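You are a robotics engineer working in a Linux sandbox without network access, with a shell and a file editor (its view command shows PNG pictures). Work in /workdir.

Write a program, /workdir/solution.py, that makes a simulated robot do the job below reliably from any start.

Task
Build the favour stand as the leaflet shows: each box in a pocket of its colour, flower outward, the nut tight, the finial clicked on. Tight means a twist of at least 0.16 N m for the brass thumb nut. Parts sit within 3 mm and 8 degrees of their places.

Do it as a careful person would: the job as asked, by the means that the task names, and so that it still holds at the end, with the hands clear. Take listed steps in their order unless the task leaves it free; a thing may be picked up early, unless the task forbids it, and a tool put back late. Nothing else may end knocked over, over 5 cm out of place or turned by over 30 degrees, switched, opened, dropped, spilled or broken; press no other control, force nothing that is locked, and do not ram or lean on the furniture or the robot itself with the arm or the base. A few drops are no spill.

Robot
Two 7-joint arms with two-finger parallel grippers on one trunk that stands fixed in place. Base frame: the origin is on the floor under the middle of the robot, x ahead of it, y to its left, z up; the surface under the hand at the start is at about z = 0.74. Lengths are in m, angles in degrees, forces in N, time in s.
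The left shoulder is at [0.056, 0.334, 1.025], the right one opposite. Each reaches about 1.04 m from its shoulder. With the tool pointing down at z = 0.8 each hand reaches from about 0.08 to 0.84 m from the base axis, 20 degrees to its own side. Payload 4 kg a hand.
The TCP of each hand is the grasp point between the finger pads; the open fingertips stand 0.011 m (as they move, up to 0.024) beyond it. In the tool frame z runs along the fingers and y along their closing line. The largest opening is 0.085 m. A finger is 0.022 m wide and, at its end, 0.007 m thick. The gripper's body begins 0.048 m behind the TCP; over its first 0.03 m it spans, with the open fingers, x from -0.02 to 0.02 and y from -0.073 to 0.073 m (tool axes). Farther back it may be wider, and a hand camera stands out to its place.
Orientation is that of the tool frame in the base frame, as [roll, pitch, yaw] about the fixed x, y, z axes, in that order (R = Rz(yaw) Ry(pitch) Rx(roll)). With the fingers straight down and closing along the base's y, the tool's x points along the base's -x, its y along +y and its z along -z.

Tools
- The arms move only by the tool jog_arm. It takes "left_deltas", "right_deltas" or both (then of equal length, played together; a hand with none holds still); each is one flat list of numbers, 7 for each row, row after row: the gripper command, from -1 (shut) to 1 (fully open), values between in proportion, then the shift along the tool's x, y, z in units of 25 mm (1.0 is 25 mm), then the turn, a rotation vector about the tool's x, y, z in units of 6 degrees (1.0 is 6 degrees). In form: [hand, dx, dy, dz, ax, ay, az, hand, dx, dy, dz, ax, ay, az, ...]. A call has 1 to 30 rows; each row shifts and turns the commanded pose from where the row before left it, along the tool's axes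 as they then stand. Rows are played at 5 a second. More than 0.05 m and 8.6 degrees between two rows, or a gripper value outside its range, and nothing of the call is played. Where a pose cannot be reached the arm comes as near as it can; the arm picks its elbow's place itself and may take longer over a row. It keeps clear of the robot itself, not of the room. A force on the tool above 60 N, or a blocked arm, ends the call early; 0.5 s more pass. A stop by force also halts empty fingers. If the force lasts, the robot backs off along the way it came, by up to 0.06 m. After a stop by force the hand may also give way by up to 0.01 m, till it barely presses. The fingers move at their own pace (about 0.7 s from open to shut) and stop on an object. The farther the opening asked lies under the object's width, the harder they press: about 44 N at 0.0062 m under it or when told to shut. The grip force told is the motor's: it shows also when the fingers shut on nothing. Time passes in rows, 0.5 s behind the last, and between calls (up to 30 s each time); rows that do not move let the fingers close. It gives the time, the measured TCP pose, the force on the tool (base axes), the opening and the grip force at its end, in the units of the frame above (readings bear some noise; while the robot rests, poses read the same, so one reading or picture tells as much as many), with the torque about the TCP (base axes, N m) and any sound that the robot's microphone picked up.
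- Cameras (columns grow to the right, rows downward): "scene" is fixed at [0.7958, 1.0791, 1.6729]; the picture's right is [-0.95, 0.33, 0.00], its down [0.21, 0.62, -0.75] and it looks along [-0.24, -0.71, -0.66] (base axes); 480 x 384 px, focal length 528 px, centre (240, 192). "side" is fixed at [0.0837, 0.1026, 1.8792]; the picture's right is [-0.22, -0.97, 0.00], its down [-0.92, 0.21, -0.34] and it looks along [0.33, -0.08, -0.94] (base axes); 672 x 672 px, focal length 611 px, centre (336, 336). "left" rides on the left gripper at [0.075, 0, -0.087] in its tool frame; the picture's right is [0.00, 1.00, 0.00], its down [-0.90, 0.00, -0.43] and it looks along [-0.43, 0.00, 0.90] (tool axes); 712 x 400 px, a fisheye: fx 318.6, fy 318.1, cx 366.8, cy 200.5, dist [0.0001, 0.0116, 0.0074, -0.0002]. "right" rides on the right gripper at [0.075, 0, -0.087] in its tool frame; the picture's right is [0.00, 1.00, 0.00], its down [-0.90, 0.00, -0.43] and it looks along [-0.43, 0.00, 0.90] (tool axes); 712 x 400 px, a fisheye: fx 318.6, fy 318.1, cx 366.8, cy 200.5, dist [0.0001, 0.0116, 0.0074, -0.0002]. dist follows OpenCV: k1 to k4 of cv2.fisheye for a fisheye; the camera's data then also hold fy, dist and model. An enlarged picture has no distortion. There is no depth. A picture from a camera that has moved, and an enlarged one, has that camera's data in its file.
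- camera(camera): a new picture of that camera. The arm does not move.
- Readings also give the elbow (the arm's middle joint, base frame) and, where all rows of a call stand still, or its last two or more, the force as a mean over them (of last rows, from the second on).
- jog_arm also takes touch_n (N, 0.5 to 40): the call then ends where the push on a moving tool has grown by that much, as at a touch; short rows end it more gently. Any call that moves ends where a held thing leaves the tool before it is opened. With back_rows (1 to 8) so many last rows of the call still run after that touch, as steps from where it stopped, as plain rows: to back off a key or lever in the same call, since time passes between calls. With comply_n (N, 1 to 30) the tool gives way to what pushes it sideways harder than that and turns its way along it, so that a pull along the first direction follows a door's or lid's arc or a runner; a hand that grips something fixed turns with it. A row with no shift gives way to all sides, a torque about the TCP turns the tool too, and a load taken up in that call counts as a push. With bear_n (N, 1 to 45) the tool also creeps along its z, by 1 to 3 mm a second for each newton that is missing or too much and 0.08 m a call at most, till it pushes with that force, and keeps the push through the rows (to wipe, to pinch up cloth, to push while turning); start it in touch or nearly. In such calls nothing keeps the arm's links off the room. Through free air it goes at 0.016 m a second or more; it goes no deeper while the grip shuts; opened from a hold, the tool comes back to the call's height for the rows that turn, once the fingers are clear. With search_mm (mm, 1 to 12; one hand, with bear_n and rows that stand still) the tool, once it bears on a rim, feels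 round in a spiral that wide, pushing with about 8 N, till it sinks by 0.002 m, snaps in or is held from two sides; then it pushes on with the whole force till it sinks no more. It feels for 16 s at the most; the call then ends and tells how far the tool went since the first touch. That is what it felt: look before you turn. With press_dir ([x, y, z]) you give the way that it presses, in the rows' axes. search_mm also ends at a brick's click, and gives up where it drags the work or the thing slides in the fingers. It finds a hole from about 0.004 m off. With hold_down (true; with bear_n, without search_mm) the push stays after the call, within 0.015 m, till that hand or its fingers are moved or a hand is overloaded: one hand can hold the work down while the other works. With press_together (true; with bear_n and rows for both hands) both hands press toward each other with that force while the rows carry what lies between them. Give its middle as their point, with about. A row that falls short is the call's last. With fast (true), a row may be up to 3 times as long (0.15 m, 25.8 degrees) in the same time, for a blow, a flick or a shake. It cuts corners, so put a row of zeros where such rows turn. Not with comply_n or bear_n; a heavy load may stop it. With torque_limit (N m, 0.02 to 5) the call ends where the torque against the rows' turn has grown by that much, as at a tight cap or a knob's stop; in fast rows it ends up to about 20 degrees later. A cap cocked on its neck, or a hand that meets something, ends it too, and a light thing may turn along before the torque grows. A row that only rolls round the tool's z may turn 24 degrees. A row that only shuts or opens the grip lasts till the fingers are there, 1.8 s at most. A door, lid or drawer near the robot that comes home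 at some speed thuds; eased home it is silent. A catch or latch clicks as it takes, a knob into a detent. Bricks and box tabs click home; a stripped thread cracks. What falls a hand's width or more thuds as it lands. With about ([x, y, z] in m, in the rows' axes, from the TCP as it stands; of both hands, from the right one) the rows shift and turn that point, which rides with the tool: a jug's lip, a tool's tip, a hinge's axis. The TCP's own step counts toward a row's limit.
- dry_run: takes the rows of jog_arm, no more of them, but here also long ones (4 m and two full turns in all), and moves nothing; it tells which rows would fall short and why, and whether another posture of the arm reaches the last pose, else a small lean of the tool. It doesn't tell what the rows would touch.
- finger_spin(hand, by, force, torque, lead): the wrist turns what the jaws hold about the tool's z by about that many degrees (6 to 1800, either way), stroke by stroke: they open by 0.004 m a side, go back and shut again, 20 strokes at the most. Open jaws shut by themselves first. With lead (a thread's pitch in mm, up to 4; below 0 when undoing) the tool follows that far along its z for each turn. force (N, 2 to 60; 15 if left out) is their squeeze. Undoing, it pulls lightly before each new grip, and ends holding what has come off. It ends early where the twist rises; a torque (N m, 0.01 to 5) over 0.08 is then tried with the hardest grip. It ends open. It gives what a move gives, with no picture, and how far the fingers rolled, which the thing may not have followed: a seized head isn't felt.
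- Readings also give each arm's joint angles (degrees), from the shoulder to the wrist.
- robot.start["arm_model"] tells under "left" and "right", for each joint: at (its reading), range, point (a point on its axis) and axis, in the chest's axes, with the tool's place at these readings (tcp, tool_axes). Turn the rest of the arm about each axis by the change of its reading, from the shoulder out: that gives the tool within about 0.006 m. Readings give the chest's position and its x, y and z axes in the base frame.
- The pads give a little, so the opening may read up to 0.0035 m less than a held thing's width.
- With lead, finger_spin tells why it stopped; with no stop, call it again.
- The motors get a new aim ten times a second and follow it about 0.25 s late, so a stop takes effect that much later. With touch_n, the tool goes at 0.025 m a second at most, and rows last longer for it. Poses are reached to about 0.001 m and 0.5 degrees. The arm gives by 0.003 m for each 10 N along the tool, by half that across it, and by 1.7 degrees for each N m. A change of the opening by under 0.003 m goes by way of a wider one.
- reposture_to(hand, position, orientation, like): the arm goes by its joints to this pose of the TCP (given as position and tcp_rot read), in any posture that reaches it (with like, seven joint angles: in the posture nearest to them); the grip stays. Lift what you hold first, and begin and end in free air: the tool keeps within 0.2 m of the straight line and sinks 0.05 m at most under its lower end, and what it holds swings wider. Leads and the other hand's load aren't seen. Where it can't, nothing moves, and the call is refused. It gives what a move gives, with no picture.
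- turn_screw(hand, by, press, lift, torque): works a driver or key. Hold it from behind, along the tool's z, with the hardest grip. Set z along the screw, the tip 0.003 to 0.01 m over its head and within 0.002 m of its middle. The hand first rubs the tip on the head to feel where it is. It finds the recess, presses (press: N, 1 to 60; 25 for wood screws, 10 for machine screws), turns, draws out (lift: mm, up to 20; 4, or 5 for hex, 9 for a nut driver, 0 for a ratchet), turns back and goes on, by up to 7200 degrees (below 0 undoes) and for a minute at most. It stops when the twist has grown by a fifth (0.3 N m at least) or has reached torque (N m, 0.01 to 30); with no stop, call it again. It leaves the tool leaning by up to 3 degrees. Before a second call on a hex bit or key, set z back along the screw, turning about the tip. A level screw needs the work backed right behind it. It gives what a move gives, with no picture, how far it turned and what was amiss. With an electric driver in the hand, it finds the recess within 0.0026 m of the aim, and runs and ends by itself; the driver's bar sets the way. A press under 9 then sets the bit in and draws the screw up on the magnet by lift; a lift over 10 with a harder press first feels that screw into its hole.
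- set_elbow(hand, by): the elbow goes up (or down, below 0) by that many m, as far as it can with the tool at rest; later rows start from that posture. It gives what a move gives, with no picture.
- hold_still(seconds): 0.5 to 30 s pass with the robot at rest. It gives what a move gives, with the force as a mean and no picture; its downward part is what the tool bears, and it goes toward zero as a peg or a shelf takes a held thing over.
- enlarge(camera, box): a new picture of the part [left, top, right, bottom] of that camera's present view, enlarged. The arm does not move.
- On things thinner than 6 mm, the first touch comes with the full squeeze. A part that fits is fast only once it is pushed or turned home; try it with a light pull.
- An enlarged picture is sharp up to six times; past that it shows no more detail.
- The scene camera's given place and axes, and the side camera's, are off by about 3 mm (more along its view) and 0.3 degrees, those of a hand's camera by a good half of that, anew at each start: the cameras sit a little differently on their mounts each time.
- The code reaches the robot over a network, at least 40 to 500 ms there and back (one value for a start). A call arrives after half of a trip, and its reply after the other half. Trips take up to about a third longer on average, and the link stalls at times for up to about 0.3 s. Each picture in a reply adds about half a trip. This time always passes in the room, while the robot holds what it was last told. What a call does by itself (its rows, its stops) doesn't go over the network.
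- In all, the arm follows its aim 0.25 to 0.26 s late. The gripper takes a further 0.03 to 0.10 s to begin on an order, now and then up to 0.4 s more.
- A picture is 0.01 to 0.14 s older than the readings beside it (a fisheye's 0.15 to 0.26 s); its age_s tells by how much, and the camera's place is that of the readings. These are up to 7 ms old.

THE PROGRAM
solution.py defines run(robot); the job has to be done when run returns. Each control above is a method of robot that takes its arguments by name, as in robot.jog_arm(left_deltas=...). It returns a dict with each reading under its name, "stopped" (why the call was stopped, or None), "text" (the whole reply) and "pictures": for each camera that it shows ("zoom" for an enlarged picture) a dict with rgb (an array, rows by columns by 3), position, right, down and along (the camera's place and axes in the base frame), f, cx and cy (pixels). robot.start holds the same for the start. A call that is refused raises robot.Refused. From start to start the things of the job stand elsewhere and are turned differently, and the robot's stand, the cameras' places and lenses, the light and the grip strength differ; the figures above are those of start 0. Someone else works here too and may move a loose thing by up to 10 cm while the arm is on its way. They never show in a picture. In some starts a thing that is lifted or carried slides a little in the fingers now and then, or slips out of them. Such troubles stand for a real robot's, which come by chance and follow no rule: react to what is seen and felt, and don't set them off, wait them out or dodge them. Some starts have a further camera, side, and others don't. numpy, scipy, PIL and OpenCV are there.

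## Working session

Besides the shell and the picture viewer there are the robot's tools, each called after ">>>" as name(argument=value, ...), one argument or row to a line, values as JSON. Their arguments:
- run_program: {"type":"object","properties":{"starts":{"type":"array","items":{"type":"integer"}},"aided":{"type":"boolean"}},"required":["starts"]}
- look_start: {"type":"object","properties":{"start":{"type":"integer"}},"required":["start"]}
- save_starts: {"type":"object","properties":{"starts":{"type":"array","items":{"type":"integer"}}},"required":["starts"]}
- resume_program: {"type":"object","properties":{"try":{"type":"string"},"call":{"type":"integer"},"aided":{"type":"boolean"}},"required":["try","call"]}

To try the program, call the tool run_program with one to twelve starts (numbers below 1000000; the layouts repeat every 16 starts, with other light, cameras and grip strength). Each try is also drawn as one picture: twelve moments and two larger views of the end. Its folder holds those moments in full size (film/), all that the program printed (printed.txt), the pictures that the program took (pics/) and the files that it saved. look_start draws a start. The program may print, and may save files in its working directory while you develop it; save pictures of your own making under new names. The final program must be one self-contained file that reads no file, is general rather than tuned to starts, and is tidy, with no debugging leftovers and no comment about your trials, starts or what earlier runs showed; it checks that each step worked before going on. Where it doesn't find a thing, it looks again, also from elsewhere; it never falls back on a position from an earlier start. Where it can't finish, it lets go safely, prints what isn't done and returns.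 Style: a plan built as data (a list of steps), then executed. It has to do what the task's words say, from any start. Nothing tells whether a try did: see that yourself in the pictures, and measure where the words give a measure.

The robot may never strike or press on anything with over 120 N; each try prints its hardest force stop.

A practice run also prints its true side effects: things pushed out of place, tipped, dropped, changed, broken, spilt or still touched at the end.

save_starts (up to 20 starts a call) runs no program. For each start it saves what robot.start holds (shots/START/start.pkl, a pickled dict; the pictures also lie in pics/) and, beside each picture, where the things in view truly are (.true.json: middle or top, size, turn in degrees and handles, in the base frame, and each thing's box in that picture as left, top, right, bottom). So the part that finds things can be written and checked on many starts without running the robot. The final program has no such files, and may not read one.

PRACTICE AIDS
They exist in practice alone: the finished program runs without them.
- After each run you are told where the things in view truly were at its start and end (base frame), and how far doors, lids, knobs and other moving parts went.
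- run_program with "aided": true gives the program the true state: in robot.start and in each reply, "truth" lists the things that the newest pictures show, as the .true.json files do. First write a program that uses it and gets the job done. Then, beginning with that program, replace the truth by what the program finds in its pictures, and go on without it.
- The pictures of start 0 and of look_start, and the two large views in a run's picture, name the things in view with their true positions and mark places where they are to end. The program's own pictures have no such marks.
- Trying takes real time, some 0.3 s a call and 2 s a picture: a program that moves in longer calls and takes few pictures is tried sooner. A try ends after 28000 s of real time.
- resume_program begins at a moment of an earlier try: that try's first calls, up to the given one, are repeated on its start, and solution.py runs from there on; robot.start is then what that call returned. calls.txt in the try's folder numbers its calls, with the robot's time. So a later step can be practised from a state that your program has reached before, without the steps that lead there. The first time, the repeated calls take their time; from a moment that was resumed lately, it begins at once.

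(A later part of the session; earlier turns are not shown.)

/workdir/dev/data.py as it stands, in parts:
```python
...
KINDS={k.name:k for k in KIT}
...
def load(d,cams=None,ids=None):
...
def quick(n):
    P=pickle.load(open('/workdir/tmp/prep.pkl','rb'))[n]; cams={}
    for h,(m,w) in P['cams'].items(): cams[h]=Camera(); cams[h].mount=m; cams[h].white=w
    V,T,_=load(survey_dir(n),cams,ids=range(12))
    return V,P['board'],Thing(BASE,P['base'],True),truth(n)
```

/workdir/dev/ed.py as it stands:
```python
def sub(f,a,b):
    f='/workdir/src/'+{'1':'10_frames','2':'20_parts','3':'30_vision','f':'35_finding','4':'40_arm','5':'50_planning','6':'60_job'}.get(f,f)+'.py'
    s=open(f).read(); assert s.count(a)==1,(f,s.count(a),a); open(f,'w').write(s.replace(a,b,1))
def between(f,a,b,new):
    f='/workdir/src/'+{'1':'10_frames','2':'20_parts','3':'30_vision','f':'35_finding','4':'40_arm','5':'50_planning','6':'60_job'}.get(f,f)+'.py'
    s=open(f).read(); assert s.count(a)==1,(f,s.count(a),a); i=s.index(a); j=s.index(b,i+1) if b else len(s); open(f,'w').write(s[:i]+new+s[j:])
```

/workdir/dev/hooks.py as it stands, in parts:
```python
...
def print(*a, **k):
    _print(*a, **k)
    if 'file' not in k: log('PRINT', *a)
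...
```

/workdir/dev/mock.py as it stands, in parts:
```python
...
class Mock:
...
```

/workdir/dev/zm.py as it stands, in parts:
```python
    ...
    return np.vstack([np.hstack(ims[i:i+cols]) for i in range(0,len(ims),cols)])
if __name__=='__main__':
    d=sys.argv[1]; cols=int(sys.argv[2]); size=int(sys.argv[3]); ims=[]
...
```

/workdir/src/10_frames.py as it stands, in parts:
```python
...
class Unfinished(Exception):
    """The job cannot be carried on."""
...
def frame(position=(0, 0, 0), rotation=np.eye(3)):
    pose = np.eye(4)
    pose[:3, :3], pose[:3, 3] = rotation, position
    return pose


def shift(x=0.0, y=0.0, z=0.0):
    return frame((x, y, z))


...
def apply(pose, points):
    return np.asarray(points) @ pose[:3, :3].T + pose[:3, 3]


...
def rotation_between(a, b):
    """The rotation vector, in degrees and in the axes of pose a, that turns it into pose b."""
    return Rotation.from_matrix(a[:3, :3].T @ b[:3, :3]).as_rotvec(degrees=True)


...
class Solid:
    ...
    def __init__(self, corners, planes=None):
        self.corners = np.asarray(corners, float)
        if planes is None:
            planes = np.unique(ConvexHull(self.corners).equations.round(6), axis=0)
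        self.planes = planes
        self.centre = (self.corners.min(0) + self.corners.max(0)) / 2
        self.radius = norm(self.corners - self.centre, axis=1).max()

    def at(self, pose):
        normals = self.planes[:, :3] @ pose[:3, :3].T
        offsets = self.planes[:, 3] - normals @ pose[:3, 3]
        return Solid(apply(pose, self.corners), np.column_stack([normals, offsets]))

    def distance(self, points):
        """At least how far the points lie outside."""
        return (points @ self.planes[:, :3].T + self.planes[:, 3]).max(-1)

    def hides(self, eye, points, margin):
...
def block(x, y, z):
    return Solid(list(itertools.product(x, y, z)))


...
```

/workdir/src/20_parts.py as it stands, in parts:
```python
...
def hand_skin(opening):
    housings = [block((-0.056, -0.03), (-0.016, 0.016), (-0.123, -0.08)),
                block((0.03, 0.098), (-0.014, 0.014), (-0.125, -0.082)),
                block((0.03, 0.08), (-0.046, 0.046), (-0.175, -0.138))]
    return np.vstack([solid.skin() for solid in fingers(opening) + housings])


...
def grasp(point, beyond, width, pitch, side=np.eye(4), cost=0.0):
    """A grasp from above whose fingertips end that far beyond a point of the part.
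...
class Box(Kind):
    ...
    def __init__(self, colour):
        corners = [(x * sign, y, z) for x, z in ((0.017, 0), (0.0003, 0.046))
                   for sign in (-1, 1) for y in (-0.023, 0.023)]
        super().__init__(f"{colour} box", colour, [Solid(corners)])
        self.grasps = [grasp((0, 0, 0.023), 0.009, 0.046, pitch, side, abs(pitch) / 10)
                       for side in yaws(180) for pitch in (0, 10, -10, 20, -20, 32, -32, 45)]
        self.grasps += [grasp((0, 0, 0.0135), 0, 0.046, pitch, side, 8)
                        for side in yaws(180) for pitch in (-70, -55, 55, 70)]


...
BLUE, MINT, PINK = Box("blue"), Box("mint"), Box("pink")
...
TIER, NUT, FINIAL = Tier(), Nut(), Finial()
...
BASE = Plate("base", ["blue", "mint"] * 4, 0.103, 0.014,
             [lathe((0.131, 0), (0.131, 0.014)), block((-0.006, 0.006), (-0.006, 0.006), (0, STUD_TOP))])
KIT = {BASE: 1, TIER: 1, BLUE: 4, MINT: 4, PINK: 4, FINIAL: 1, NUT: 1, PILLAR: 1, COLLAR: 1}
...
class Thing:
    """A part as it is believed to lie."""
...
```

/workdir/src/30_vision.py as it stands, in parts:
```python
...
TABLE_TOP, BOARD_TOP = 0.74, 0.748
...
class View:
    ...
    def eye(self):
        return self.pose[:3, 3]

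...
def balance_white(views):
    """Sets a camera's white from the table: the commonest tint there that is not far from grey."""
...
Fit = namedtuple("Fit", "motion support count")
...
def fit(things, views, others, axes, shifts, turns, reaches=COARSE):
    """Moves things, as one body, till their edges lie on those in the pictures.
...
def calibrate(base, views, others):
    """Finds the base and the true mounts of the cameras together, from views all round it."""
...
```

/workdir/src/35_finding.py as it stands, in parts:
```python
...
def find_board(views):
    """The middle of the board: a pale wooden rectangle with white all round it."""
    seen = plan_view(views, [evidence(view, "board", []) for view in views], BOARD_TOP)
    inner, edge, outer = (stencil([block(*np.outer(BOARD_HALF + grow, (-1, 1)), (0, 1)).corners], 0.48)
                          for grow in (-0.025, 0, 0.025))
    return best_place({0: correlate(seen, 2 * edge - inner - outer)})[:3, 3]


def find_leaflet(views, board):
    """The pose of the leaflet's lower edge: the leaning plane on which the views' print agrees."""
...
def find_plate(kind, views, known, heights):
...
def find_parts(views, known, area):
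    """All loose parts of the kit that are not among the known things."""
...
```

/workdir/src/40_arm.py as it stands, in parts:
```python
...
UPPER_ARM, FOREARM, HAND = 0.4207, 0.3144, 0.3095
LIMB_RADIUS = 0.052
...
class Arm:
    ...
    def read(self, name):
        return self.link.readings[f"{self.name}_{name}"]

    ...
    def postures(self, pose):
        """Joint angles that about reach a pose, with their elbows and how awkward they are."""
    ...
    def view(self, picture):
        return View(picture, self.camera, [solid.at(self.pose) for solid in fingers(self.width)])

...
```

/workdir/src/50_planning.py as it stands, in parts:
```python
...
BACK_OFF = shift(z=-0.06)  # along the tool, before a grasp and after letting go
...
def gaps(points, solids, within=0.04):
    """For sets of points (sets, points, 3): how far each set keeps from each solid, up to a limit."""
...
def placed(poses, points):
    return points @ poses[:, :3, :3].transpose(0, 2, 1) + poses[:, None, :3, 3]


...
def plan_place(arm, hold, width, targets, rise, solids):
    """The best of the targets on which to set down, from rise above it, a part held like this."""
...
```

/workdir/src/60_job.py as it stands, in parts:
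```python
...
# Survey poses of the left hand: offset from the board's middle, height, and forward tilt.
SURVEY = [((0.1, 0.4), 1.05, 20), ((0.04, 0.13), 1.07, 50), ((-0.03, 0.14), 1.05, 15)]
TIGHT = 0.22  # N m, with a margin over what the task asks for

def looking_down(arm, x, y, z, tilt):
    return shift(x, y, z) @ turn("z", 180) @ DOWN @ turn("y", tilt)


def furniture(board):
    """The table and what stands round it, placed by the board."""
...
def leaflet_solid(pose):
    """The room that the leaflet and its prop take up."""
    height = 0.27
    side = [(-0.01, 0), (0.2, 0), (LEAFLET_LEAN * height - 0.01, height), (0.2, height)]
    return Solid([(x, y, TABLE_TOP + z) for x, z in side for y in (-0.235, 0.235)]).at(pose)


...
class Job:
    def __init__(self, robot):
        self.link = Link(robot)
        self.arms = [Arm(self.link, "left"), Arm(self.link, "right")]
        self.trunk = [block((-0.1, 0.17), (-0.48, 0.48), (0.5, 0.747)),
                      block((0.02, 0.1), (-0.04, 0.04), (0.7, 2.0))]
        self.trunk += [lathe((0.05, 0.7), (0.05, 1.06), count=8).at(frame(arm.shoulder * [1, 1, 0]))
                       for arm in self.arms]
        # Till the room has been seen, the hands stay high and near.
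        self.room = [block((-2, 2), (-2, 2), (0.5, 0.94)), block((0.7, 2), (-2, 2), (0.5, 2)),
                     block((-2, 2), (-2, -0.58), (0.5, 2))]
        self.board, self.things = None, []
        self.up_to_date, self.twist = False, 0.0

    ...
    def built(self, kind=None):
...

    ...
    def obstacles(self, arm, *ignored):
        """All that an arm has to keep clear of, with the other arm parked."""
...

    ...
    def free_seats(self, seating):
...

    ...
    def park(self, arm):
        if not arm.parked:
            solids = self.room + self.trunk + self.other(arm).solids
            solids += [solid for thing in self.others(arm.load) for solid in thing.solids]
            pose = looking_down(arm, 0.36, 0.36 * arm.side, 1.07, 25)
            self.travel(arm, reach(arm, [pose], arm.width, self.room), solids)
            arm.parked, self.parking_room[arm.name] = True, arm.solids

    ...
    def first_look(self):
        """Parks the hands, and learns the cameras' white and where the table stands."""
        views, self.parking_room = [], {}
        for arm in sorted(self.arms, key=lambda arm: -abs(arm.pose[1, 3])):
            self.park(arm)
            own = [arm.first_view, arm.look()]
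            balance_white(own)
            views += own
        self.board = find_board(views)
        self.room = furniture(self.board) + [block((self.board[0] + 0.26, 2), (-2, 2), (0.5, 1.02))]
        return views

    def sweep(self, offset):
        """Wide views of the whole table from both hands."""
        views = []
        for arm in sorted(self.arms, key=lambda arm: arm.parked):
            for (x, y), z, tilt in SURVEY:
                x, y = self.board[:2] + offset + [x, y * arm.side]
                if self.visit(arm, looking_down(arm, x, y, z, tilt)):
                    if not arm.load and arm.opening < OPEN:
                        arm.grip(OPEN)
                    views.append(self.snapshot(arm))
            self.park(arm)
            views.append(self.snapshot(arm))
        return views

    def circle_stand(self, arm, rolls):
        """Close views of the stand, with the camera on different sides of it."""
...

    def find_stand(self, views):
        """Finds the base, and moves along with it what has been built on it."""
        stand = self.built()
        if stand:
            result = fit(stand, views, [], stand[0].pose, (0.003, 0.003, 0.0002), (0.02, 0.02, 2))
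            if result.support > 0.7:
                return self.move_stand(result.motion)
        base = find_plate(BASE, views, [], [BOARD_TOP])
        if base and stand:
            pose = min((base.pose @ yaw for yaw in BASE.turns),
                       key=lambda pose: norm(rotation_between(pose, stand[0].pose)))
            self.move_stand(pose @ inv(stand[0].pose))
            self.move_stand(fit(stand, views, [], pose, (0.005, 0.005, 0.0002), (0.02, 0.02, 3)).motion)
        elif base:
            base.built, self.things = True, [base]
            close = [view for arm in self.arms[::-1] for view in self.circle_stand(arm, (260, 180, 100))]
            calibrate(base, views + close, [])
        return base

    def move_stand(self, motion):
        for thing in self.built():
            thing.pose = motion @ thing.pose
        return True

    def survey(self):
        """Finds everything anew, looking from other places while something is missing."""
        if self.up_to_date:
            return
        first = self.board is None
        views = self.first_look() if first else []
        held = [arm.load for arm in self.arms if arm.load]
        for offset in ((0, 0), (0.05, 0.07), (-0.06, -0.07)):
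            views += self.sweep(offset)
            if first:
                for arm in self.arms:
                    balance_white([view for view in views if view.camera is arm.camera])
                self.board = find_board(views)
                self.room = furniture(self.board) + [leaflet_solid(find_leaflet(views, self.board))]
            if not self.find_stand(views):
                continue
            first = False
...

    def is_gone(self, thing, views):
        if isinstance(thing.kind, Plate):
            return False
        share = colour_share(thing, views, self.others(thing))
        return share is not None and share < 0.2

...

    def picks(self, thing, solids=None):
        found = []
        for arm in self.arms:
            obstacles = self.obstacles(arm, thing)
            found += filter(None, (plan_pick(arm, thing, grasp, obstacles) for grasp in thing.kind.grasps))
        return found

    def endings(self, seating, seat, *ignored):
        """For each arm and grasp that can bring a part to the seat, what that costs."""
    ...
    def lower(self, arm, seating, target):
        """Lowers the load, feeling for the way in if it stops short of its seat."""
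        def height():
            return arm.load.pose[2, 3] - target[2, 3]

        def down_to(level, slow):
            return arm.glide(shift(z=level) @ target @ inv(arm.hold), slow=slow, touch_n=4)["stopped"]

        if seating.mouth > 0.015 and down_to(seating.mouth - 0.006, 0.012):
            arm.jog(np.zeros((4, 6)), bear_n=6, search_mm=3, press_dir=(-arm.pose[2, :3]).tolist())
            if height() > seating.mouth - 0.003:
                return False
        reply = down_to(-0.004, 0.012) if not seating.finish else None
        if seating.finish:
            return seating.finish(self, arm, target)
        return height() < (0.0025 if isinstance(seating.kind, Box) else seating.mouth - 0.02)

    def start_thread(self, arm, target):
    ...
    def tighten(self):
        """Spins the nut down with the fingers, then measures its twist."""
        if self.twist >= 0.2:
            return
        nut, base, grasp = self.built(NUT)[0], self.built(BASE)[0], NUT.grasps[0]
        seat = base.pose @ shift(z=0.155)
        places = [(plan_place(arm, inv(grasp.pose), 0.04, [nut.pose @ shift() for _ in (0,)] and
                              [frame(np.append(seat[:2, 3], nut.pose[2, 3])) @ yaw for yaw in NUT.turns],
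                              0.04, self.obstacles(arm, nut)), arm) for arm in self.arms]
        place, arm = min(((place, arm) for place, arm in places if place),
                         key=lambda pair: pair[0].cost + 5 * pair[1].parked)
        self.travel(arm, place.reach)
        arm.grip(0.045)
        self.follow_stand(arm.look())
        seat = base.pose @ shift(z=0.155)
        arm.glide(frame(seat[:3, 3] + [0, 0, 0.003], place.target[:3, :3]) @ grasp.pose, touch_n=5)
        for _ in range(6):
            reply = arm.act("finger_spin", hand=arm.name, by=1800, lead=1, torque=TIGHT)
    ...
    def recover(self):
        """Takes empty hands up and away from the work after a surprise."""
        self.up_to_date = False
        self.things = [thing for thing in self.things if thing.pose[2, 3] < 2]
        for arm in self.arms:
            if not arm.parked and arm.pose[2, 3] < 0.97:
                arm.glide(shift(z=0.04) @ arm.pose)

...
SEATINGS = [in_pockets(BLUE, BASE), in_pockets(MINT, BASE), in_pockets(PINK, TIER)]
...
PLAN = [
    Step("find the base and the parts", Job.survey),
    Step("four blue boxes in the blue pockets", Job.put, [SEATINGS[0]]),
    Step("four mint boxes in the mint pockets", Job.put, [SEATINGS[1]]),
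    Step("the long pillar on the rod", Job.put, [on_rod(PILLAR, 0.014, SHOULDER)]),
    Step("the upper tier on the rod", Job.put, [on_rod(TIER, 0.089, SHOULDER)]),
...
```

View /workdir/tmp/m.png

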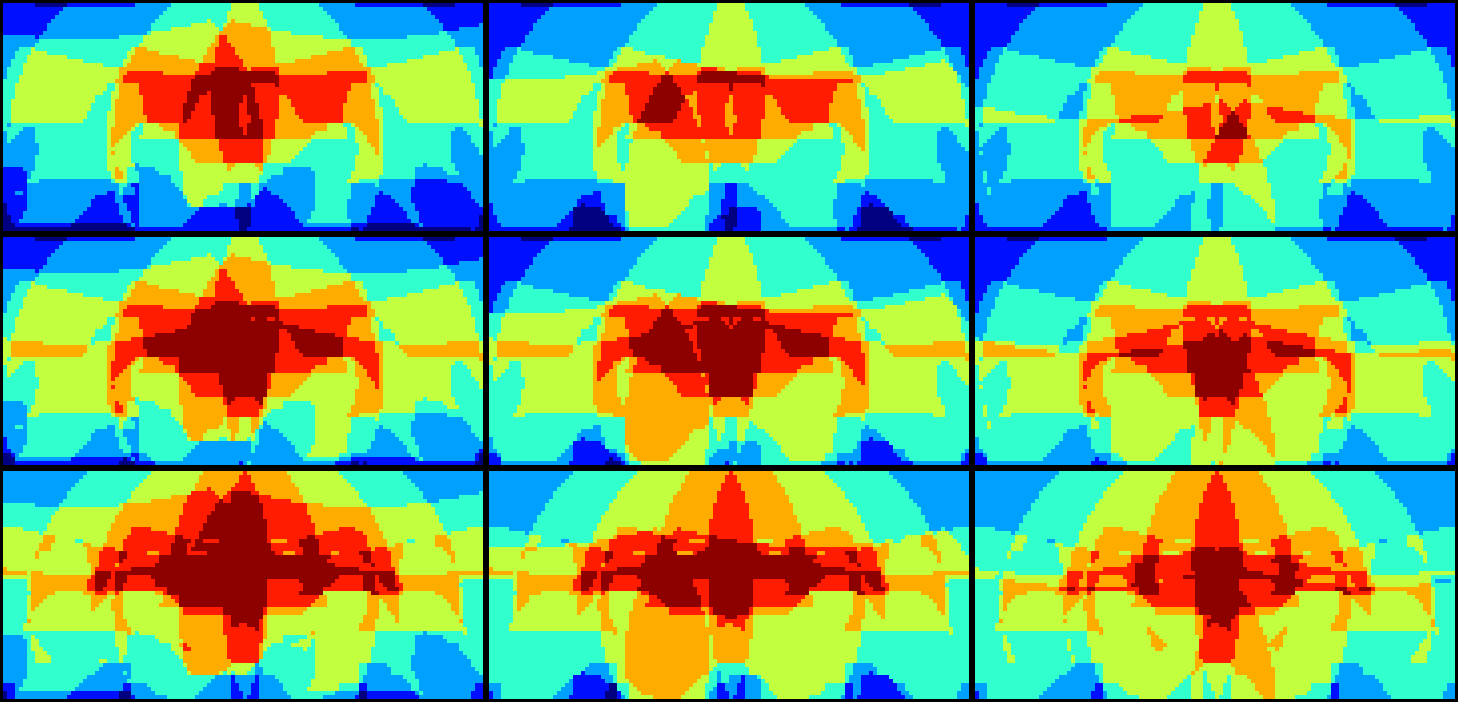

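```bash
cd /workdir; cat dev/mock.py; dev/py - <<'E'
from ed import *
between('6','SURVEY = [','TIGHT','''SURVEY = [((-0.05, 0.44), 1.05, 5), ((0.11, 0.42), 1.05, 25), ((0.1, 0.27), 1.07, 45),
          ((0.04, 0.08), 1.07, 50), ((-0.03, 0.16), 1.05, 10)]
''')
sub('6','def looking_down(arm, x','def looking_down(x')
sub('6','looking_down(arm, 0.36','looking_down(0.36')
sub('6','looking_down(arm, x, y, z, tilt)):','looking_down(x, y, z, tilt)):')
sub('6','''        self.board, self.things = None, []
''','''        self.board, self.things, self.parking_room = None, [], {}
''')
sub('6','''        views, self.parking_room = [], {}
''','''        views = []
''')
sub('6','''(0.5, 1.02))]
        return views
''','''(0.5, 1.02))]
''')
between('6','    def find_stand(self','    def is_gone','''    def find_stand(self, views):
        """Finds the base, and moves along with it what has been built on it."""
        stand = self.built()
        if stand:
            result = fit(stand, views, [], stand[0].pose, (0.003, 0.003, 0.0002), (0.02, 0.02, 2))
            if result.support > 0.7:
                self.move_stand(result.motion)
                return True
        base = find_plate(BASE, views, [], [BOARD_TOP])
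        if base and stand:
            pose = min((base.pose @ yaw for yaw in BASE.turns),
                       key=lambda pose: norm(rotation_between(pose, stand[0].pose)))
            self.move_stand(pose @ inv(stand[0].pose))
            self.move_stand(fit(stand, views, [], pose, (0.005, 0.005, 0.0002), (0.02, 0.02, 3)).motion)
        elif base:
            base.built, self.things = True, [base]
            close = [view for arm in self.arms[::-1] for view in self.circle_stand(arm, (260, 180, 100))]
            calibrate(base, views + close, [])
        return base is not None

    def move_stand(self, motion):
        for thing in self.built():
            thing.pose = motion @ thing.pose

    def survey(self):
        """Finds everything anew, looking from other places while something is missing."""
        if self.up_to_date:
            return
        if self.board is None:
            self.first_look()
        views, held = [], [arm.load for arm in self.arms if arm.load]
        for offset in ((0, 0), (0.05, 0.07), (-0.06, -0.07)):
            views = views[-12:] + self.sweep(offset)
            if not self.things:
                for arm in self.arms:
                    balance_white([view for view in views if view.camera is arm.camera])
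                self.board = find_board(views)
                self.room = furniture(self.board) + [leaflet_solid(find_leaflet(views, self.board))]
            if self.find_stand(views):
                stand = [thing for thing in self.built() if not self.is_gone(thing, views)]
                area = block((-0.21, 0.5), (-0.69, 0.69), (0, 2)).at(frame(self.board))
                self.things = stand + held + find_parts(views, stand + held, area)
                self.up_to_date = True
                if len(self.things) == sum(KIT.values()):
                    return
        if not self.up_to_date:
            raise Unfinished("the base was not found")

''')
sub('6','def picks(self, thing, solids=None):','def picks(self, thing):')
sub('6','''        reply = down_to(-0.004, 0.012) if not seating.finish else None
        if seating.finish:
            return seating.finish(self, arm, target)
''','''        if seating.finish:
            return seating.finish(self, arm, target)
        down_to(-0.004, 0.012)
''')
between('6','        places = [(plan_place(arm, inv(grasp.pose), 0.04','        place, arm = min','''        targets = [frame(np.append(seat[:2, 3], nut.pose[2, 3])) @ yaw for yaw in NUT.turns]
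        places = [(plan_place(arm, inv(grasp.pose), 0.04, targets, 0.04, self.obstacles(arm, nut)), arm)
                  for arm in self.arms]
''')
sub('6','''        self.things = [thing for thing in self.things if thing.pose[2, 3] < 2]
''','')
E
```

```text
"""Kinematic stand-in for the robot, to test planning without pictures."""
exec(open('/workdir/dev/data.py').read())
class Refused(Exception): pass
class Mock:
    Refused=Refused
    def __init__(s,n): s.start=pickle.load(open(f'/workdir/shots/{n}/start.pkl','rb')); s.t=0; s.calls=0
    def set(s,a,q,P=None):
        Ps,E=a.forward([q]); P=Ps[0] if P is None else P; h=a.name; s.calls+=1
        return {h+'_position':P[:3,3].tolist(),h+'_tcp_rot':Rotation.from_matrix(P[:3,:3]).as_euler('xyz',degrees=True).tolist(),h+'_joint angles':list(q),h+'_elbow':E[0],'stopped':None,'t':s.t,'heard':'snap'}
    def arm(s,h): return next(a for a in s.job.arms if a.name==h)
    def reposture_to(s,hand,position,orientation,like):
        a=s.arm(hand); s.t+=1+abs(np.array(like)-a.joints).max()/20
        P=frame(position,Rotation.from_euler('xyz',orientation,degrees=True).as_matrix()); e=norm(a.forward([like])[0][0][:3,3]-position)
        if e>0.002: print('   !! exact ik error',e,np.round(like))
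        return s.set(a,np.array(like),P)
    def jog_arm(s,**k):
        h='left' if 'left_deltas' in k else 'right'; a=s.arm(h); P=a.pose; q=a.joints; rows=np.reshape(k[h+'_deltas'],(-1,7))
        assert len(rows)<=30
        for r in rows:
            assert norm(r[1:4])<=2 and (norm(r[4:])<=1.43 or (norm(r[1:6])==0 and abs(r[6])<=4)),r
            P=P@twist([*r[1:4]*0.025,*np.radians(r[4:]*6)])
            if r[1:].any(): q=a.exact(q,P)
        e=norm(a.forward([q])[0][0][:3,3]-P[:3,3])
        if e>0.002: print('   !! jog out of reach',e,np.round(q))
        s.t+=0.9+0.2*len(rows); out=s.set(a,q,P); w=(rows[-1,0]+1)*0.0425; g=getattr(s,'part',{}).get(h,0)
        out[h+'_gripper_width']=max(w,g); out[h+'_gripper_force']=10*(g>w); return out
    def finger_spin(s,**k): s.t+=170; return {'stopped':'x'}
    def hold_still(s,**k): return {'left_ft_torque':[0,0,.3],'right_ft_torque':[0,0,.3]}
    def camera(s,camera): return {'pictures':s.start['pictures']}
    def enlarge(s,camera,box): return {'pictures':{'zoom':s.start['pictures'][camera]}}
```

```bash
cd /workdir; cat > tmp/cache.py <<'E'
from data import *
for n in map(int,sys.argv[1:]):
    V,board,base,T=quick(n)
    area = block((-0.21, 0.5), (-0.69, 0.69), (0, 2)).at(frame(board))
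    th=find_parts(V,[base],area); L=find_leaflet(V[4:],board)
    pickle.dump(dict(board=board,leaf=L,things=[(t.kind.name,t.pose,t.built) for t in [base]+th]),open(f'tmp/layout{n}.pkl','wb'))
E
(dev/py tmp/cache.py 0 1 2 3 4 5 6 7 &  dev/py tmp/cache.py 8 9 10 11 12 13 14 15; wait)
cat > dev/plantest.py <<'E'
exec(open('/workdir/dev/mock.py').read())
import traceback
np.set_printoptions(precision=3,suppress=True)
def fit(things,*a,**k): return Fit(np.eye(4),1.0,100)
def face_flower(*a): return True
def settle(t,a,*r): return t,a
def colour_share(*a): return 1
VERB='-v' in sys.argv
def setup(n):
    m=Mock(n); j=Job(m); m.job=j; m.part={}
    D=pickle.load(open(f'/workdir/tmp/layout{n}.pkl','rb'))
    for arm in sorted(j.arms, key=lambda arm: -abs(arm.pose[1, 3])): j.park(arm)
    j.board=D['board']; j.room=furniture(j.board)+[leaflet_solid(D['leaf'])]
    j.things=[Thing(KINDS[k],p,b) for k,p,b in D['things']]; j.up_to_date=True
    return m,j
_pu=Job.pick_up; _lg=Job.let_go; _ch=Job.choose; _grip=Arm.grip
def pu(s,pick):
    s.link.robot.next=pick; return _pu(s,pick)
def grip(a,opening):
    m=a.link.robot; p=getattr(m,'next',None)
    if p and p.arm is a and opening<p.grasp.width: m.part[a.name]=p.grasp.width; m.next=None
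    elif opening>m.part.get(a.name,0): m.part[a.name]=0
    _grip(a,opening)
def ch(s,seating):
    t0=time.process_time(); r=_ch(s,seating); p=r[0]; k=p.thing.kind
    s.notes.append(f"{k.name.split()[-1 if 'box' not in k.name else 0][:3]}{p.arm.name[0].upper()}{[id(g) for g in k.grasps].index(id(p.grasp))}:{p.cost:.0f}{'' if r[2] else '>RELAY'}"+(f'({time.process_time()-t0:.0f}s)' if time.process_time()-t0>6 else ''))
    if VERB: print(s.notes[-1],p.thing.middle,r[1][:3,3],flush=True)
    return r
Job.pick_up=pu; Arm.grip=grip; Job.choose=ch
_jog=Mock.jog_arm
def jog(s,**k):
    h='left' if 'left_deltas' in k else 'right'; a=s.arm(h); out=_jog(s,**k)
    return out
Mock.jog_arm=jog
_conf=Job.confirm
if __name__=='__main__':
  for n in [int(a) for a in sys.argv[1:] if a[0]!='-']:
    t0=time.process_time(); m,j=setup(n); j.notes=[]
    try:
        if '-s' in sys.argv: print('views',len(j.sweep((0,0))),len(j.sweep((0.05,0.07))),len(j.sweep((-0.06,-0.07))),[len(j.circle_stand(a,(260,180,100))) for a in j.arms],m.t); continue
        for step in PLAN[1:]: step.action(j,*step.arguments)
    except Exception as e:
        j.notes.append('FAIL '+repr(e)+('' if isinstance(e,(Surprise,Unfinished)) and not VERB else traceback.format_exc()[-900:]))
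    print(n,f'sim {m.t:.0f} cpu {time.process_time()-t0:.0f} calls {m.calls}',' '.join(j.notes),flush=True)
E
timeout 250 dev/py dev/plantest.py -v 0
```

```text
bluL8:2 [0.501 0.353 0.771] [0.606 0.082 0.762]
bluL8:5 [0.496 0.456 0.767] [ 0.598 -0.124  0.762]
bluL12:5 [0.745 0.276 0.763] [ 0.499 -0.017  0.762]
0 sim 100 cpu 3 calls 41 bluL8:2 bluL8:5 bluL12:5 FAIL Surprise('no way was found to bring the blue box to its place')Traceback (most recent call last):
  File "/workdir/dev/plantest.py", line 41, in <module>
    for step in PLAN[1:]: step.action(j,*step.arguments)
                          ~~~~~~~~~~~^^^^^^^^^^^^^^^^^^^
  File "/workdir/src/60_job.py", line 501, in put
    pick, target, is_seat = self.choose(seating)
                            ~~~~~~~~~~~^^^^^^^^^
  File "/workdir/dev/plantest.py", line 25, in ch
    t0=time.process_time(); r=_ch(s,seating); p=r[0]; k=p.thing.kind
                              ~~~^^^^^^^^^^^
  File "/workdir/src/60_job.py", line 343, in choose
    raise Surprise(f"no way was found to bring the {seating.kind.name} to its place")
Surprise: no way was found to bring the blue box to its place
```

```bash
cd /workdir; cat > tmp/p1.py <<'E'
import sys; sys.argv=sys.argv[:1]; __name__='x'
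exec(open('/workdir/dev/plantest.py').read())
m,j=setup(0)
for seat in j.free_seats(SEATINGS[0])+j.free_seats(SEATINGS[1]):
    e=j.endings(SEATINGS[0],seat); ids=[id(g) for g in BLUE.grasps]
    print(seat[:2,3],' '.join(f'{a.name[0]}{ids.index(g)}:{c:.0f}' for (a,g),c in e.items()))
seat=max(j.free_seats(SEATINGS[0]),key=lambda s:s[0,3])
for a in j.arms:
  ob=j.obstacles(a)
  for gi,g in enumerate(BLUE.grasps[:16]):
    tool=seat@g.pose; poses=[shift(z=0.065) @ tool, tool, shift(z=0.03) @ tool, tool @ BACK_OFF]
    o=[a.postures(p) for p in poses]
    G=gaps(placed(np.array(poses), hand_skin(0.056)), ob).min(0)
    print(a.name,gi,[None if x is None else round(x[2].min(),1) for x in o],[round(norm(apply(p,(0,0,-HAND))-a.shoulder),3) for p in poses],G.argmin(),G.min().round(3))
E
dev/py tmp/p1.py
```

```text
[ 0.705 -0.025] 
[0.606 0.082] l1:8 l3:8 l5:9 l7:8 l8:10 l10:8 l12:9 l14:8 l18:11 l19:24 l21:12 r8:6
[ 0.499 -0.017] l1:6 l3:6 l5:8 l7:12 l8:10 l10:7 l12:6 l14:7 l18:27 l21:30 r1:5 r3:6 r5:7 r7:12 r8:9 r10:6 r12:6 r14:6 r18:28 r21:31
[ 0.598 -0.124] l8:9 r1:8 r3:9 r5:9 r7:8 r8:10 r10:9 r12:9 r14:8 r18:14
[0.677 0.049] l1:12 l8:13 l10:11
[0.532 0.055] l1:8 l3:6 l5:7 l7:14 l8:20 l10:10 l12:8 l14:7 r1:12 r3:9 r5:10 r8:16 r10:11 r12:8 r14:9
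[ 0.526 -0.091] l1:11 l3:8 l8:16 l10:11 l12:7 l19:53 r1:8 r3:6 r5:7 r7:13 r8:18 r10:10 r12:8 r14:7
[ 0.672 -0.096] r1:8 r3:10 r8:14 r10:8 r12:10
left 0 [None, None, None, None] [np.float64(0.751), np.float64(0.741), np.float64(0.745), np.float64(0.75)] 13 -0.001
left 1 [None, None, None, None] [np.float64(0.799), np.float64(0.79), np.float64(0.794), np.float64(0.808)] 12 0.014
left 2 [np.float64(1.3), np.float64(0.4), np.float64(0.7), np.float64(0.4)] [np.float64(0.701), np.float64(0.691), np.float64(0.695), np.float64(0.691)] 13 -0.003
left 3 [None, None, None, None] [np.float64(0.846), np.float64(0.838), np.float64(0.841), np.float64(0.863)] 12 0.013
left 4 [np.float64(0.0), np.float64(0.0), np.float64(0.0), np.float64(0.0)] [np.float64(0.653), np.float64(0.643), np.float64(0.647), np.float64(0.634)] 13 -0.006
left 5 [None, None, None, None] [np.float64(0.897), np.float64(0.892), np.float64(0.894), np.float64(0.925)] 12 0.011
left 6 [np.float64(0.0), np.float64(0.1), np.float64(0.0), np.float64(0.0)] [np.float64(0.597), np.float64(0.59), np.float64(0.592), np.float64(0.569)] 13 -0.003
left 7 [None, None, None, None] [np.float64(0.946), np.float64(0.945), np.float64(0.945), np.float64(0.985)] 7 -0.025
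left 8 [None, None, None, None] [np.float64(0.751), np.float64(0.741), np.float64(0.745), np.float64(0.75)] 12 0.016
left 9 [np.float64(1.3), np.float64(0.4), np.float64(0.7), np.float64(0.4)] [np.float64(0.701), np.float64(0.691), np.float64(0.695), np.float64(0.691)] 13 0.013
left 10 [None, None, None, None] [np.float64(0.799), np.float64(0.79), np.float64(0.794), np.float64(0.808)] 12 0.014
left 11 [np.float64(0.0), np.float64(0.0), np.float64(0.0), np.float64(0.0)] [np.float64(0.653), np.float64(0.643), np.float64(0.647), np.float64(0.634)] 13 -0.004
left 12 [None, None, None, None] [np.float64(0.846), np.float64(0.838), np.float64(0.841), np.float64(0.863)] 7 0.0
left 13 [np.float64(0.0), np.float64(0.1), np.float64(0.0), np.float64(0.0)] [np.float64(0.597), np.float64(0.59), np.float64(0.592), np.float64(0.569)] 13 -0.002
left 14 [None, None, None, None] [np.float64(0.897), np.float64(0.892), np.float64(0.894), np.float64(0.925)] 7 -0.025
left 15 [np.float64(0.3), np.float64(0.6), np.float64(0.6), np.float64(0.6)] [np.float64(0.545), np.float64(0.543), np.float64(0.543), np.float64(0.511)] 13 -0.004
right 0 [None, np.float64(4.1), np.float64(5.0), None] [np.float64(0.728), np.float64(0.718), np.float64(0.722), np.float64(0.727)] 13 -0.001
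right 1 [None, None, None, None] [np.float64(0.776), np.float64(0.767), np.float64(0.771), np.float64(0.785)] 12 0.014
right 2 [np.float64(0.0), np.float64(0.0), np.float64(0.0), np.float64(0.0)] [np.float64(0.679), np.float64(0.669), np.float64(0.673), np.float64(0.669)] 13 -0.003
right 3 [None, None, None, None] [np.float64(0.823), np.float64(0.815), np.float64(0.818), np.float64(0.84)] 12 0.013
right 4 [np.float64(0.0), np.float64(0.0), np.float64(0.0), np.float64(0.0)] [np.float64(0.631), np.float64(0.621), np.float64(0.625), np.float64(0.612)] 13 -0.006
right 5 [None, None, None, None] [np.float64(0.874), np.float64(0.869), np.float64(0.871), np.float64(0.902)] 12 0.011
right 6 [np.float64(0.0), np.float64(0.4), np.float64(0.0), np.float64(0.0)] [np.float64(0.576), np.float64(0.568), np.float64(0.571), np.float64(0.548)] 13 -0.003
right 7 [None, None, None, None] [np.float64(0.923), np.float64(0.921), np.float64(0.921), np.float64(0.961)] 7 -0.025
right 8 [None, np.float64(4.1), np.float64(5.0), None] [np.float64(0.728), np.float64(0.718), np.float64(0.722), np.float64(0.727)] 12 0.016
right 9 [np.float64(0.0), np.float64(0.0), np.float64(0.0), np.float64(0.0)] [np.float64(0.679), np.float64(0.669), np.float64(0.673), np.float64(0.669)] 13 0.013
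right 10 [None, None, None, None] [np.float64(0.776), np.float64(0.767), np.float64(0.771), np.float64(0.785)] 12 0.014
right 11 [np.float64(0.0), np.float64(0.0), np.float64(0.0), np.float64(0.0)] [np.float64(0.631), np.float64(0.621), np.float64(0.625), np.float64(0.612)] 13 -0.004
right 12 [None, None, None, None] [np.float64(0.823), np.float64(0.815), np.float64(0.818), np.float64(0.84)] 7 0.0
right 13 [np.float64(0.0), np.float64(0.4), np.float64(0.0), np.float64(0.0)] [np.float64(0.576), np.float64(0.568), np.float64(0.571), np.float64(0.548)] 13 -0.002
right 14 [None, None, None, None] [np.float64(0.874), np.float64(0.869), np.float64(0.871), np.float64(0.902)] 7 -0.025
right 15 [np.float64(0.3), np.float64(0.5), np.float64(0.7), np.float64(0.5)] [np.float64(0.525), np.float64(0.522), np.float64(0.522), np.float64(0.491)] 13 -0.004
```

```bash
cd /workdir; cat >> tmp/p1.py <<'E'
print('----')
for a in j.arms:
    ob=j.obstacles(a); g=BLUE.grasps[9]; tool=seat@g.pose; poses=[shift(z=0.065) @ tool, tool, shift(z=0.03) @ tool, tool @ BACK_OFF]
    o=[a.postures(p) for p in poses]
    limbs=np.hstack([a.limbs(p,x[1][:7]) for p,x in zip(poses,o)]); G=gaps(limbs,ob,0.12)-LIMB_RADIUS
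    print(G.argmin(1),G.min(1), np.array([x[2] for x in o]).max(0)); print(ob[13].corners.min(0),ob[13].corners.max(0),tool)
E
dev/py tmp/p1.py | sed -n '/----/,$p'
```

```text
----
[13 13 13 13 13 13 13] [0.01 0.01 0.01 0.01 0.01 0.01 0.01] [ 6.365  3.552  1.865  1.302  1.865  3.552  6.365 12.302  7.062 11.135    inf  5.089  6.552  8.824  8.949  6.552  6.645    inf  6.645  6.555  9.432 14.915 10.062 15.915
    inf  9.869  9.555 11.891]
[ 0.596 -0.027  0.748] [ 0.608 -0.015  0.929] [[ 0.984 -0.036  0.173  0.703]
 [-0.036 -0.999 -0.005 -0.025]
 [ 0.173 -0.001 -0.985  0.797]
 [ 0.     0.     0.     1.   ]]
[13 13 13 13 13 13 13] [0.01 0.01 0.01 0.01 0.01 0.01 0.01] [ 5.062  2.25   0.562  0.     0.562  2.25   5.062 15.027  7.187  9.504    inf  3.672  5.25   7.478  7.621  5.25   5.158    inf  5.242  7.173 12.785 17.586 10.187 13.923
    inf  8.243 10.173 15.168]
[ 0.596 -0.027  0.748] [ 0.608 -0.015  0.929] [[ 0.984 -0.036  0.173  0.703]
 [-0.036 -0.999 -0.005 -0.025]
 [ 0.173 -0.001 -0.985  0.797]
 [ 0.     0.     0.     1.   ]]
```

```bash
cd /workdir; dev/py - <<'E'
from ed import *
sub('1','''        self.centre = (self.corners.min(0) + self.corners.max(0)) / 2
''','''        self.centre = (self.corners.min(0) + self.corners.max(0)) / 2
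        self.half = self.corners.max(0) - self.centre
''')
sub('1','''        return (points @ self.planes[:, :3].T + self.planes[:, 3]).max(-1)
''','''        to_faces = (points @ self.planes[:, :3].T + self.planes[:, 3]).max(-1)
        to_bounds = norm((abs(points - self.centre) - self.half).clip(min=0), axis=-1)
        return np.where(to_faces > 0, np.maximum(to_faces, to_bounds), to_faces)
''')
sub('2','(0, 10, -10, 20, -20, 32, -32, 45)','(0, 8, -8, 15, -15, 23, -23, 33, -33, 45)')
E
(timeout 550 dev/py dev/plantest.py 0 1 2 3 4 5 6 7 > tmp/a.txt 2>&1 &  timeout 550 dev/py dev/plantest.py 8 9 10 11 12 13 14 15 > tmp/b.txt 2>&1; wait); cat tmp/a.txt tmp/b.txt | cut -c1-700
```

```text
The nut holds a twist of 0.30 N m.
0 sim 724 cpu 21 calls 251 bluL11:2 bluL10:1 bluL1:3 bluL10:6 minR10:3 minL10:2 minL1:3 minL7:5 pilR0:2 tieR0:1 colR0:3 nutR0:6 pinR10:2 pinR0:1 pinL12:3 pinL11:4 finR0:1
The nut holds a twist of 0.30 N m.
1 sim 757 cpu 21 calls 259 bluL10:3 bluL10:6 bluL11:4 bluR5:8 minL12:2 minL12:2 minR12:4 minL18:4 pilR0:2 tieR3:1 colR0:5 nutR0:6 pinR16:3 pinR16:4 pinL12:3 pinR9:20 finR1:7
The nut holds a twist of 0.30 N m.
2 sim 729 cpu 21 calls 255 bluL10:1 bluL12:2 bluL12:3 bluL10:2 minL12:4 minL10:4 minL18:9 minL10:11 pilL0:5 tieL2:2 colL0:2 nutR0:12 pinR10:2 pinR12:3 pinR12:3 pinR0:3 finR1:5
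The nut holds a twist of 0.30 N m.
3 sim 734 cpu 23 calls 253 bluR10:2 bluL10:1 bluL1:2 bluL12:2 minR10:2 minL12:2 minL1:2 minL10:6 pilR0:3 tieR5:2 colR0:2 nutR0:7 pinR10:1 pinR12:3 pinR1:4 pinL12:2 finL0:1
The nut holds a twist of 0.30 N m.
4 sim 735 cpu 21 calls 251 bluL10:1 bluL10:2 bluL1:5 bluR11:8 minR12:5 minL12:2 minL12:2 minL14:3 pilR0:2 tieR0:1 colR0:3 nutR0:6 pinR12:4 pinR0:2 pinR12:6 pinR4:6 finR0:2
5 sim 219 cpu 6 calls 96 bluL11:2 bluL11:3 bluL10:1 bluL10:4 minL16:4 minL1:2 minL1:2 FAIL Surprise('no way was found to bring the mint box to its place')
6 sim 119 cpu 3 calls 53 bluL11:2 bluL10:1 bluL1:2 minL11:2>RELAY FAIL Surprise('no way was found to bring the blue box to its place')
The nut holds a twist of 0.30 N m.
7 sim 717 cpu 19 calls 252 bluL1:3 bluL12:2 bluL12:2 bluL12:3 minR12:3 minL12:2 minL1:2 minL1:2 pilL0:3 tieL5:2 colR1:10 nutR0:6 pinR12:2 pinR3:4 pinR12:2 pinL12:6 finR1:6
8 sim 400 cpu 13 calls 181 bluR11:11 bluR22:18 bluL1:2 bluL14:4 minR11:3 minR1:3 minL1:2 minL14:3 pilR0:3 tieR0:2 colR0:1 nutR1:13 FAIL Surprise('the nut does not sit in its place')
The nut holds a twist of 0.30 N m.
9 sim 730 cpu 23 calls 258 bluL10:1 bluL10:1 bluL12:1 bluL1:3 minL12:4 minL1:3 minR1:9 minL11:9 pilR0:2 tieR0:1 colR0:5 nutR0:7 pinR10:3 pinR1:3 pinL12:6 pinL10:5 finL0:10
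10 sim 367 cpu 13 calls 173 bluL10:1 bluL10:1 bluL1:3 bluL11:3 minL10:4 minL12:7 minL10:10 minR10:8 pilR1:9 tieR0:1 colR0:5 nutR1:13 FAIL Surprise('the nut does not sit in its place')
The nut holds a twist of 0.30 N m.
11 sim 743 cpu 19 calls 263 bluR10:1 bluR12:3 bluL12:2 bluL0:2>RELAY bluR10:2 minR10:3 minR12:5 minR18:13 minL12:2 pilR0:2 tieR5:2 colR0:2 nutR0:7 pinR12:3 pinR12:3 pinR1:3 pinR14:4 finR0:3
The nut holds a twist of 0.30 N m.
12 sim 752 cpu 22 calls 255 bluR12:3 bluL10:2 bluL14:7 bluL11:7 minL12:2 minL10:2 minL1:3 minL12:6 pilR0:2 tieR0:1 colR0:3 nutR0:6 pinR1:2 pinR16:7 pinR2:7 pinR13:14 finR1:5
The nut holds a twist of 0.30 N m.
13 sim 709 cpu 20 calls 253 bluL10:1 bluL1:3 bluL10:1 bluL1:3 minL12:2 minL1:3 minL12:2 minL16:4 pilR1:9 tieR0:1 colR0:1 nutR0:9 pinL12:2 pinL12:7 pinR0:2 pinR16:4 finR0:1
14 sim 398 cpu 13 calls 175 bluR12:4 bluR1:3 bluL10:2 bluL16:8 minR12:4 minL1:2 minL10:12 minR11:11 pilR0:1 tieR5:1 colR0:2 nutR1:21 FAIL Surprise('the nut does not sit in its place')
The nut holds a twist of 0.30 N m.
15 sim 732 cpu 19 calls 253 bluL10:1 bluL1:2 bluL5:5 bluL10:6 minL12:2 minL10:1 minL12:2 minL1:3 pilR1:11 tieR0:1 colR0:6 nutR0:6 pinR1:3 pinL14:2 pinR14:2 pinL11:4 finL0:2
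```

```bash
cd /workdir; cat > tmp/p1.py <<'E'
import sys; A=sys.argv[1:]; sys.argv=sys.argv[:1]; __name__='x'
exec(open('/workdir/dev/plantest.py').read())
for n in A:
  m,j=setup(int(n))
  for seat in j.free_seats(SEATINGS[0])+j.free_seats(SEATINGS[1]):
    e=j.endings(SEATINGS[0],seat); ids=[id(g) for g in BLUE.grasps]
    print(n,seat[:2,3],' '.join(f'{a.name[0]}{ids.index(g)}:{c:.0f}' for (a,g),c in e.items())[:80])
    if not e:
     for a in j.arms:
      ob=j.obstacles(a)
      for gi,g in enumerate(BLUE.grasps):
        tool=seat@g.pose; poses=[shift(z=0.065) @ tool, tool, shift(z=0.03) @ tool, tool @ BACK_OFF]
        o=[a.postures(p) for p in poses]
        if not all(o): continue
        G=gaps(placed(np.array(poses), hand_skin(0.056)), ob).min(0)
        limbs=np.hstack([a.limbs(p,x[1][:7]) for p,x in zip(poses,o)]); H=(gaps(limbs,ob,0.12)-LIMB_RADIUS)[3]
        if G.min()>-0.003: print('   ',a.name,gi,max(round(x[2].min(),1) for x in o),max(round(norm(apply(p,(0,0,-HAND))-a.shoulder),3) for p in poses),G.argmin(),G.min().round(3),H.argmin(),H.min().round(3))
E
dev/py tmp/p1.py 5 6
```

```text
5 [0.75  0.069] l11:13
5 [0.624 0.143] l1:3 l3:3 l5:3 l7:4 l9:6 l10:6 l11:10 l12:4 l14:4 l16:4 l18:4 l22:25 l25:23
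5 [0.55  0.017] l1:4 l3:4 l5:5 l7:5 l9:7 l10:6 l11:10 l12:5 l14:5 l16:5 l18:4 l22:18 r1:4 r3:4 r
5 [ 0.676 -0.056] l11:12 r1:4 r3:4 r5:4 r7:4 r9:4 r10:6 r11:11 r12:4 r14:4 r16:4 r18:4 r22:9 r25:1
5 [0.702 0.132] l1:5 l3:7 l10:6 l11:11 l12:5 l14:7
5 [0.561 0.095] l1:3 l3:4 l5:6 l7:7 l9:8 l10:9 l11:16 l12:6 l14:6 l16:7 l18:7 r1:6 r3:6 r5:6 r7:
5 [ 0.598 -0.046] l1:6 l3:6 l5:6 l7:7 l10:7 l11:11 l12:5 l14:5 l16:5 l18:6 r1:4 r3:3 r5:4 r7:5 r9:
5 [ 0.739 -0.009] 
    left 6 1.8 0.645 13 -0.002 13 -0.017
    left 8 2.2 0.592 13 -0.002 13 -0.039
    left 13 0.2 0.689 13 0.003 13 0.004
    left 17 2.2 0.592 13 -0.002 13 -0.039
    right 6 1.0 0.699 13 -0.002 13 -0.017
    right 8 0.0 0.675 13 -0.002 13 -0.039
    right 13 4.7 0.721 13 0.003 13 0.004
    right 17 0.0 0.675 13 -0.002 13 -0.039
6 [0.717 0.041] l11:10
6 [0.614 0.144] l1:3 l3:3 l5:4 l7:4 l9:4 l10:5 l11:10 l12:4 l14:4 l16:4 l18:4 l22:8 l25:10 r11:1
6 [0.511 0.041] l1:4 l3:4 l5:5 l7:6 l9:5 l10:6 l11:10 l12:5 l14:5 l16:4 l18:5 l22:13 l25:14 r1:4
6 [ 0.614 -0.062] l1:10 l10:6 l11:10 l12:10 r1:4 r3:4 r5:4 r7:4 r9:4 r10:6 r11:11 r12:5 r14:4 r16:
6 [0.687 0.113] l1:6 l3:9 l10:5 l11:10 l12:5 l14:9
6 [0.541 0.113] l1:3 l3:4 l5:4 l7:5 l9:7 l10:7 l11:13 l12:5 l14:5 l16:5 l18:5 r1:6 r3:6 r5:6 r10
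6 [ 0.541 -0.032] l1:5 l3:6 l5:6 l7:6 l9:14 l10:6 l11:11 l12:5 l14:5 l16:5 l18:5 l22:16 l25:18 r1:
6 [ 0.687 -0.032] l11:11 r10:7 r11:11
```

```bash
cd /workdir; grep -l -i spin runs/00*/printed.txt runs/00*/calls.txt; for d in 008 009; do grep -i -A1 -E "spin" runs/${d}_start0/printed.txt | cut -c1-420 | head -12; done; grep -h -i spin runs/00[89]*/calls.txt | cut -c1-250; ls tmp/*.py | head -50 | tr '\n' ' '
```

```text
runs/008_start0/printed.txt
runs/008_start0/calls.txt
runs/009_start0/calls.txt
finger_spin {'by': 1800, 'lead': 1, 'torque': 0.22} t 249.9 real 70 [0.603, -0.0207, 0.9323] [179.4, 0.2, -149.9] F [-0.1, -0.7, -0.5] T [0.01, 0.01, -0.03] 0.0441 q7 -165.7 {'stopped': None, 'fingers rolled': 870.0, 'strokes': 6}
t: 249.9
--
finger_spin {'by': 1800, 'lead': 1, 'torque': 0.22} t 321.4 real 79 [0.602, -0.0211, 0.9302] [-179.3, 0.7, -140.1] F [0.1, -0.1, -0.4] T [0.0, -0.01, -0.02] 0.0441 q7 -157.4 {'stopped': None, 'fingers rolled': 890.0, 'strokes': 6}
zoom 5 spun
finger_spin {'by': 1800, 'lead': 1, 'torque': 0.22} t 370.8 real 58 [0.6022, -0.021, 0.9301] [-180.0, -1.0, 5.1] F [0.7, 1.0, 0.9] T [0.03, -0.02, 0.02] 0.0438 q7 -25.1 {'stopped': 'the twist at the wrist rose to the torque asked for', 'fingers rolled': 373.0, 'strokes': 5}
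zoom 6 spun
101 249.9 s finger_spin
103 321.4 s finger_spin
105 370.8 s finger_spin
101 249.9 s finger_spin
103 321.4 s finger_spin
105 370.8 s finger_spin
tmp/a.py tmp/b.py tmp/cache.py tmp/e1.py tmp/k.py tmp/mont.py tmp/p1.py tmp/tab.py tmp/w.py tmp/w2.py tmp/w3.py tmp/w4.py tmp/w5.py tmp/w6.py tmp/w7.py tmp/x.py 
```

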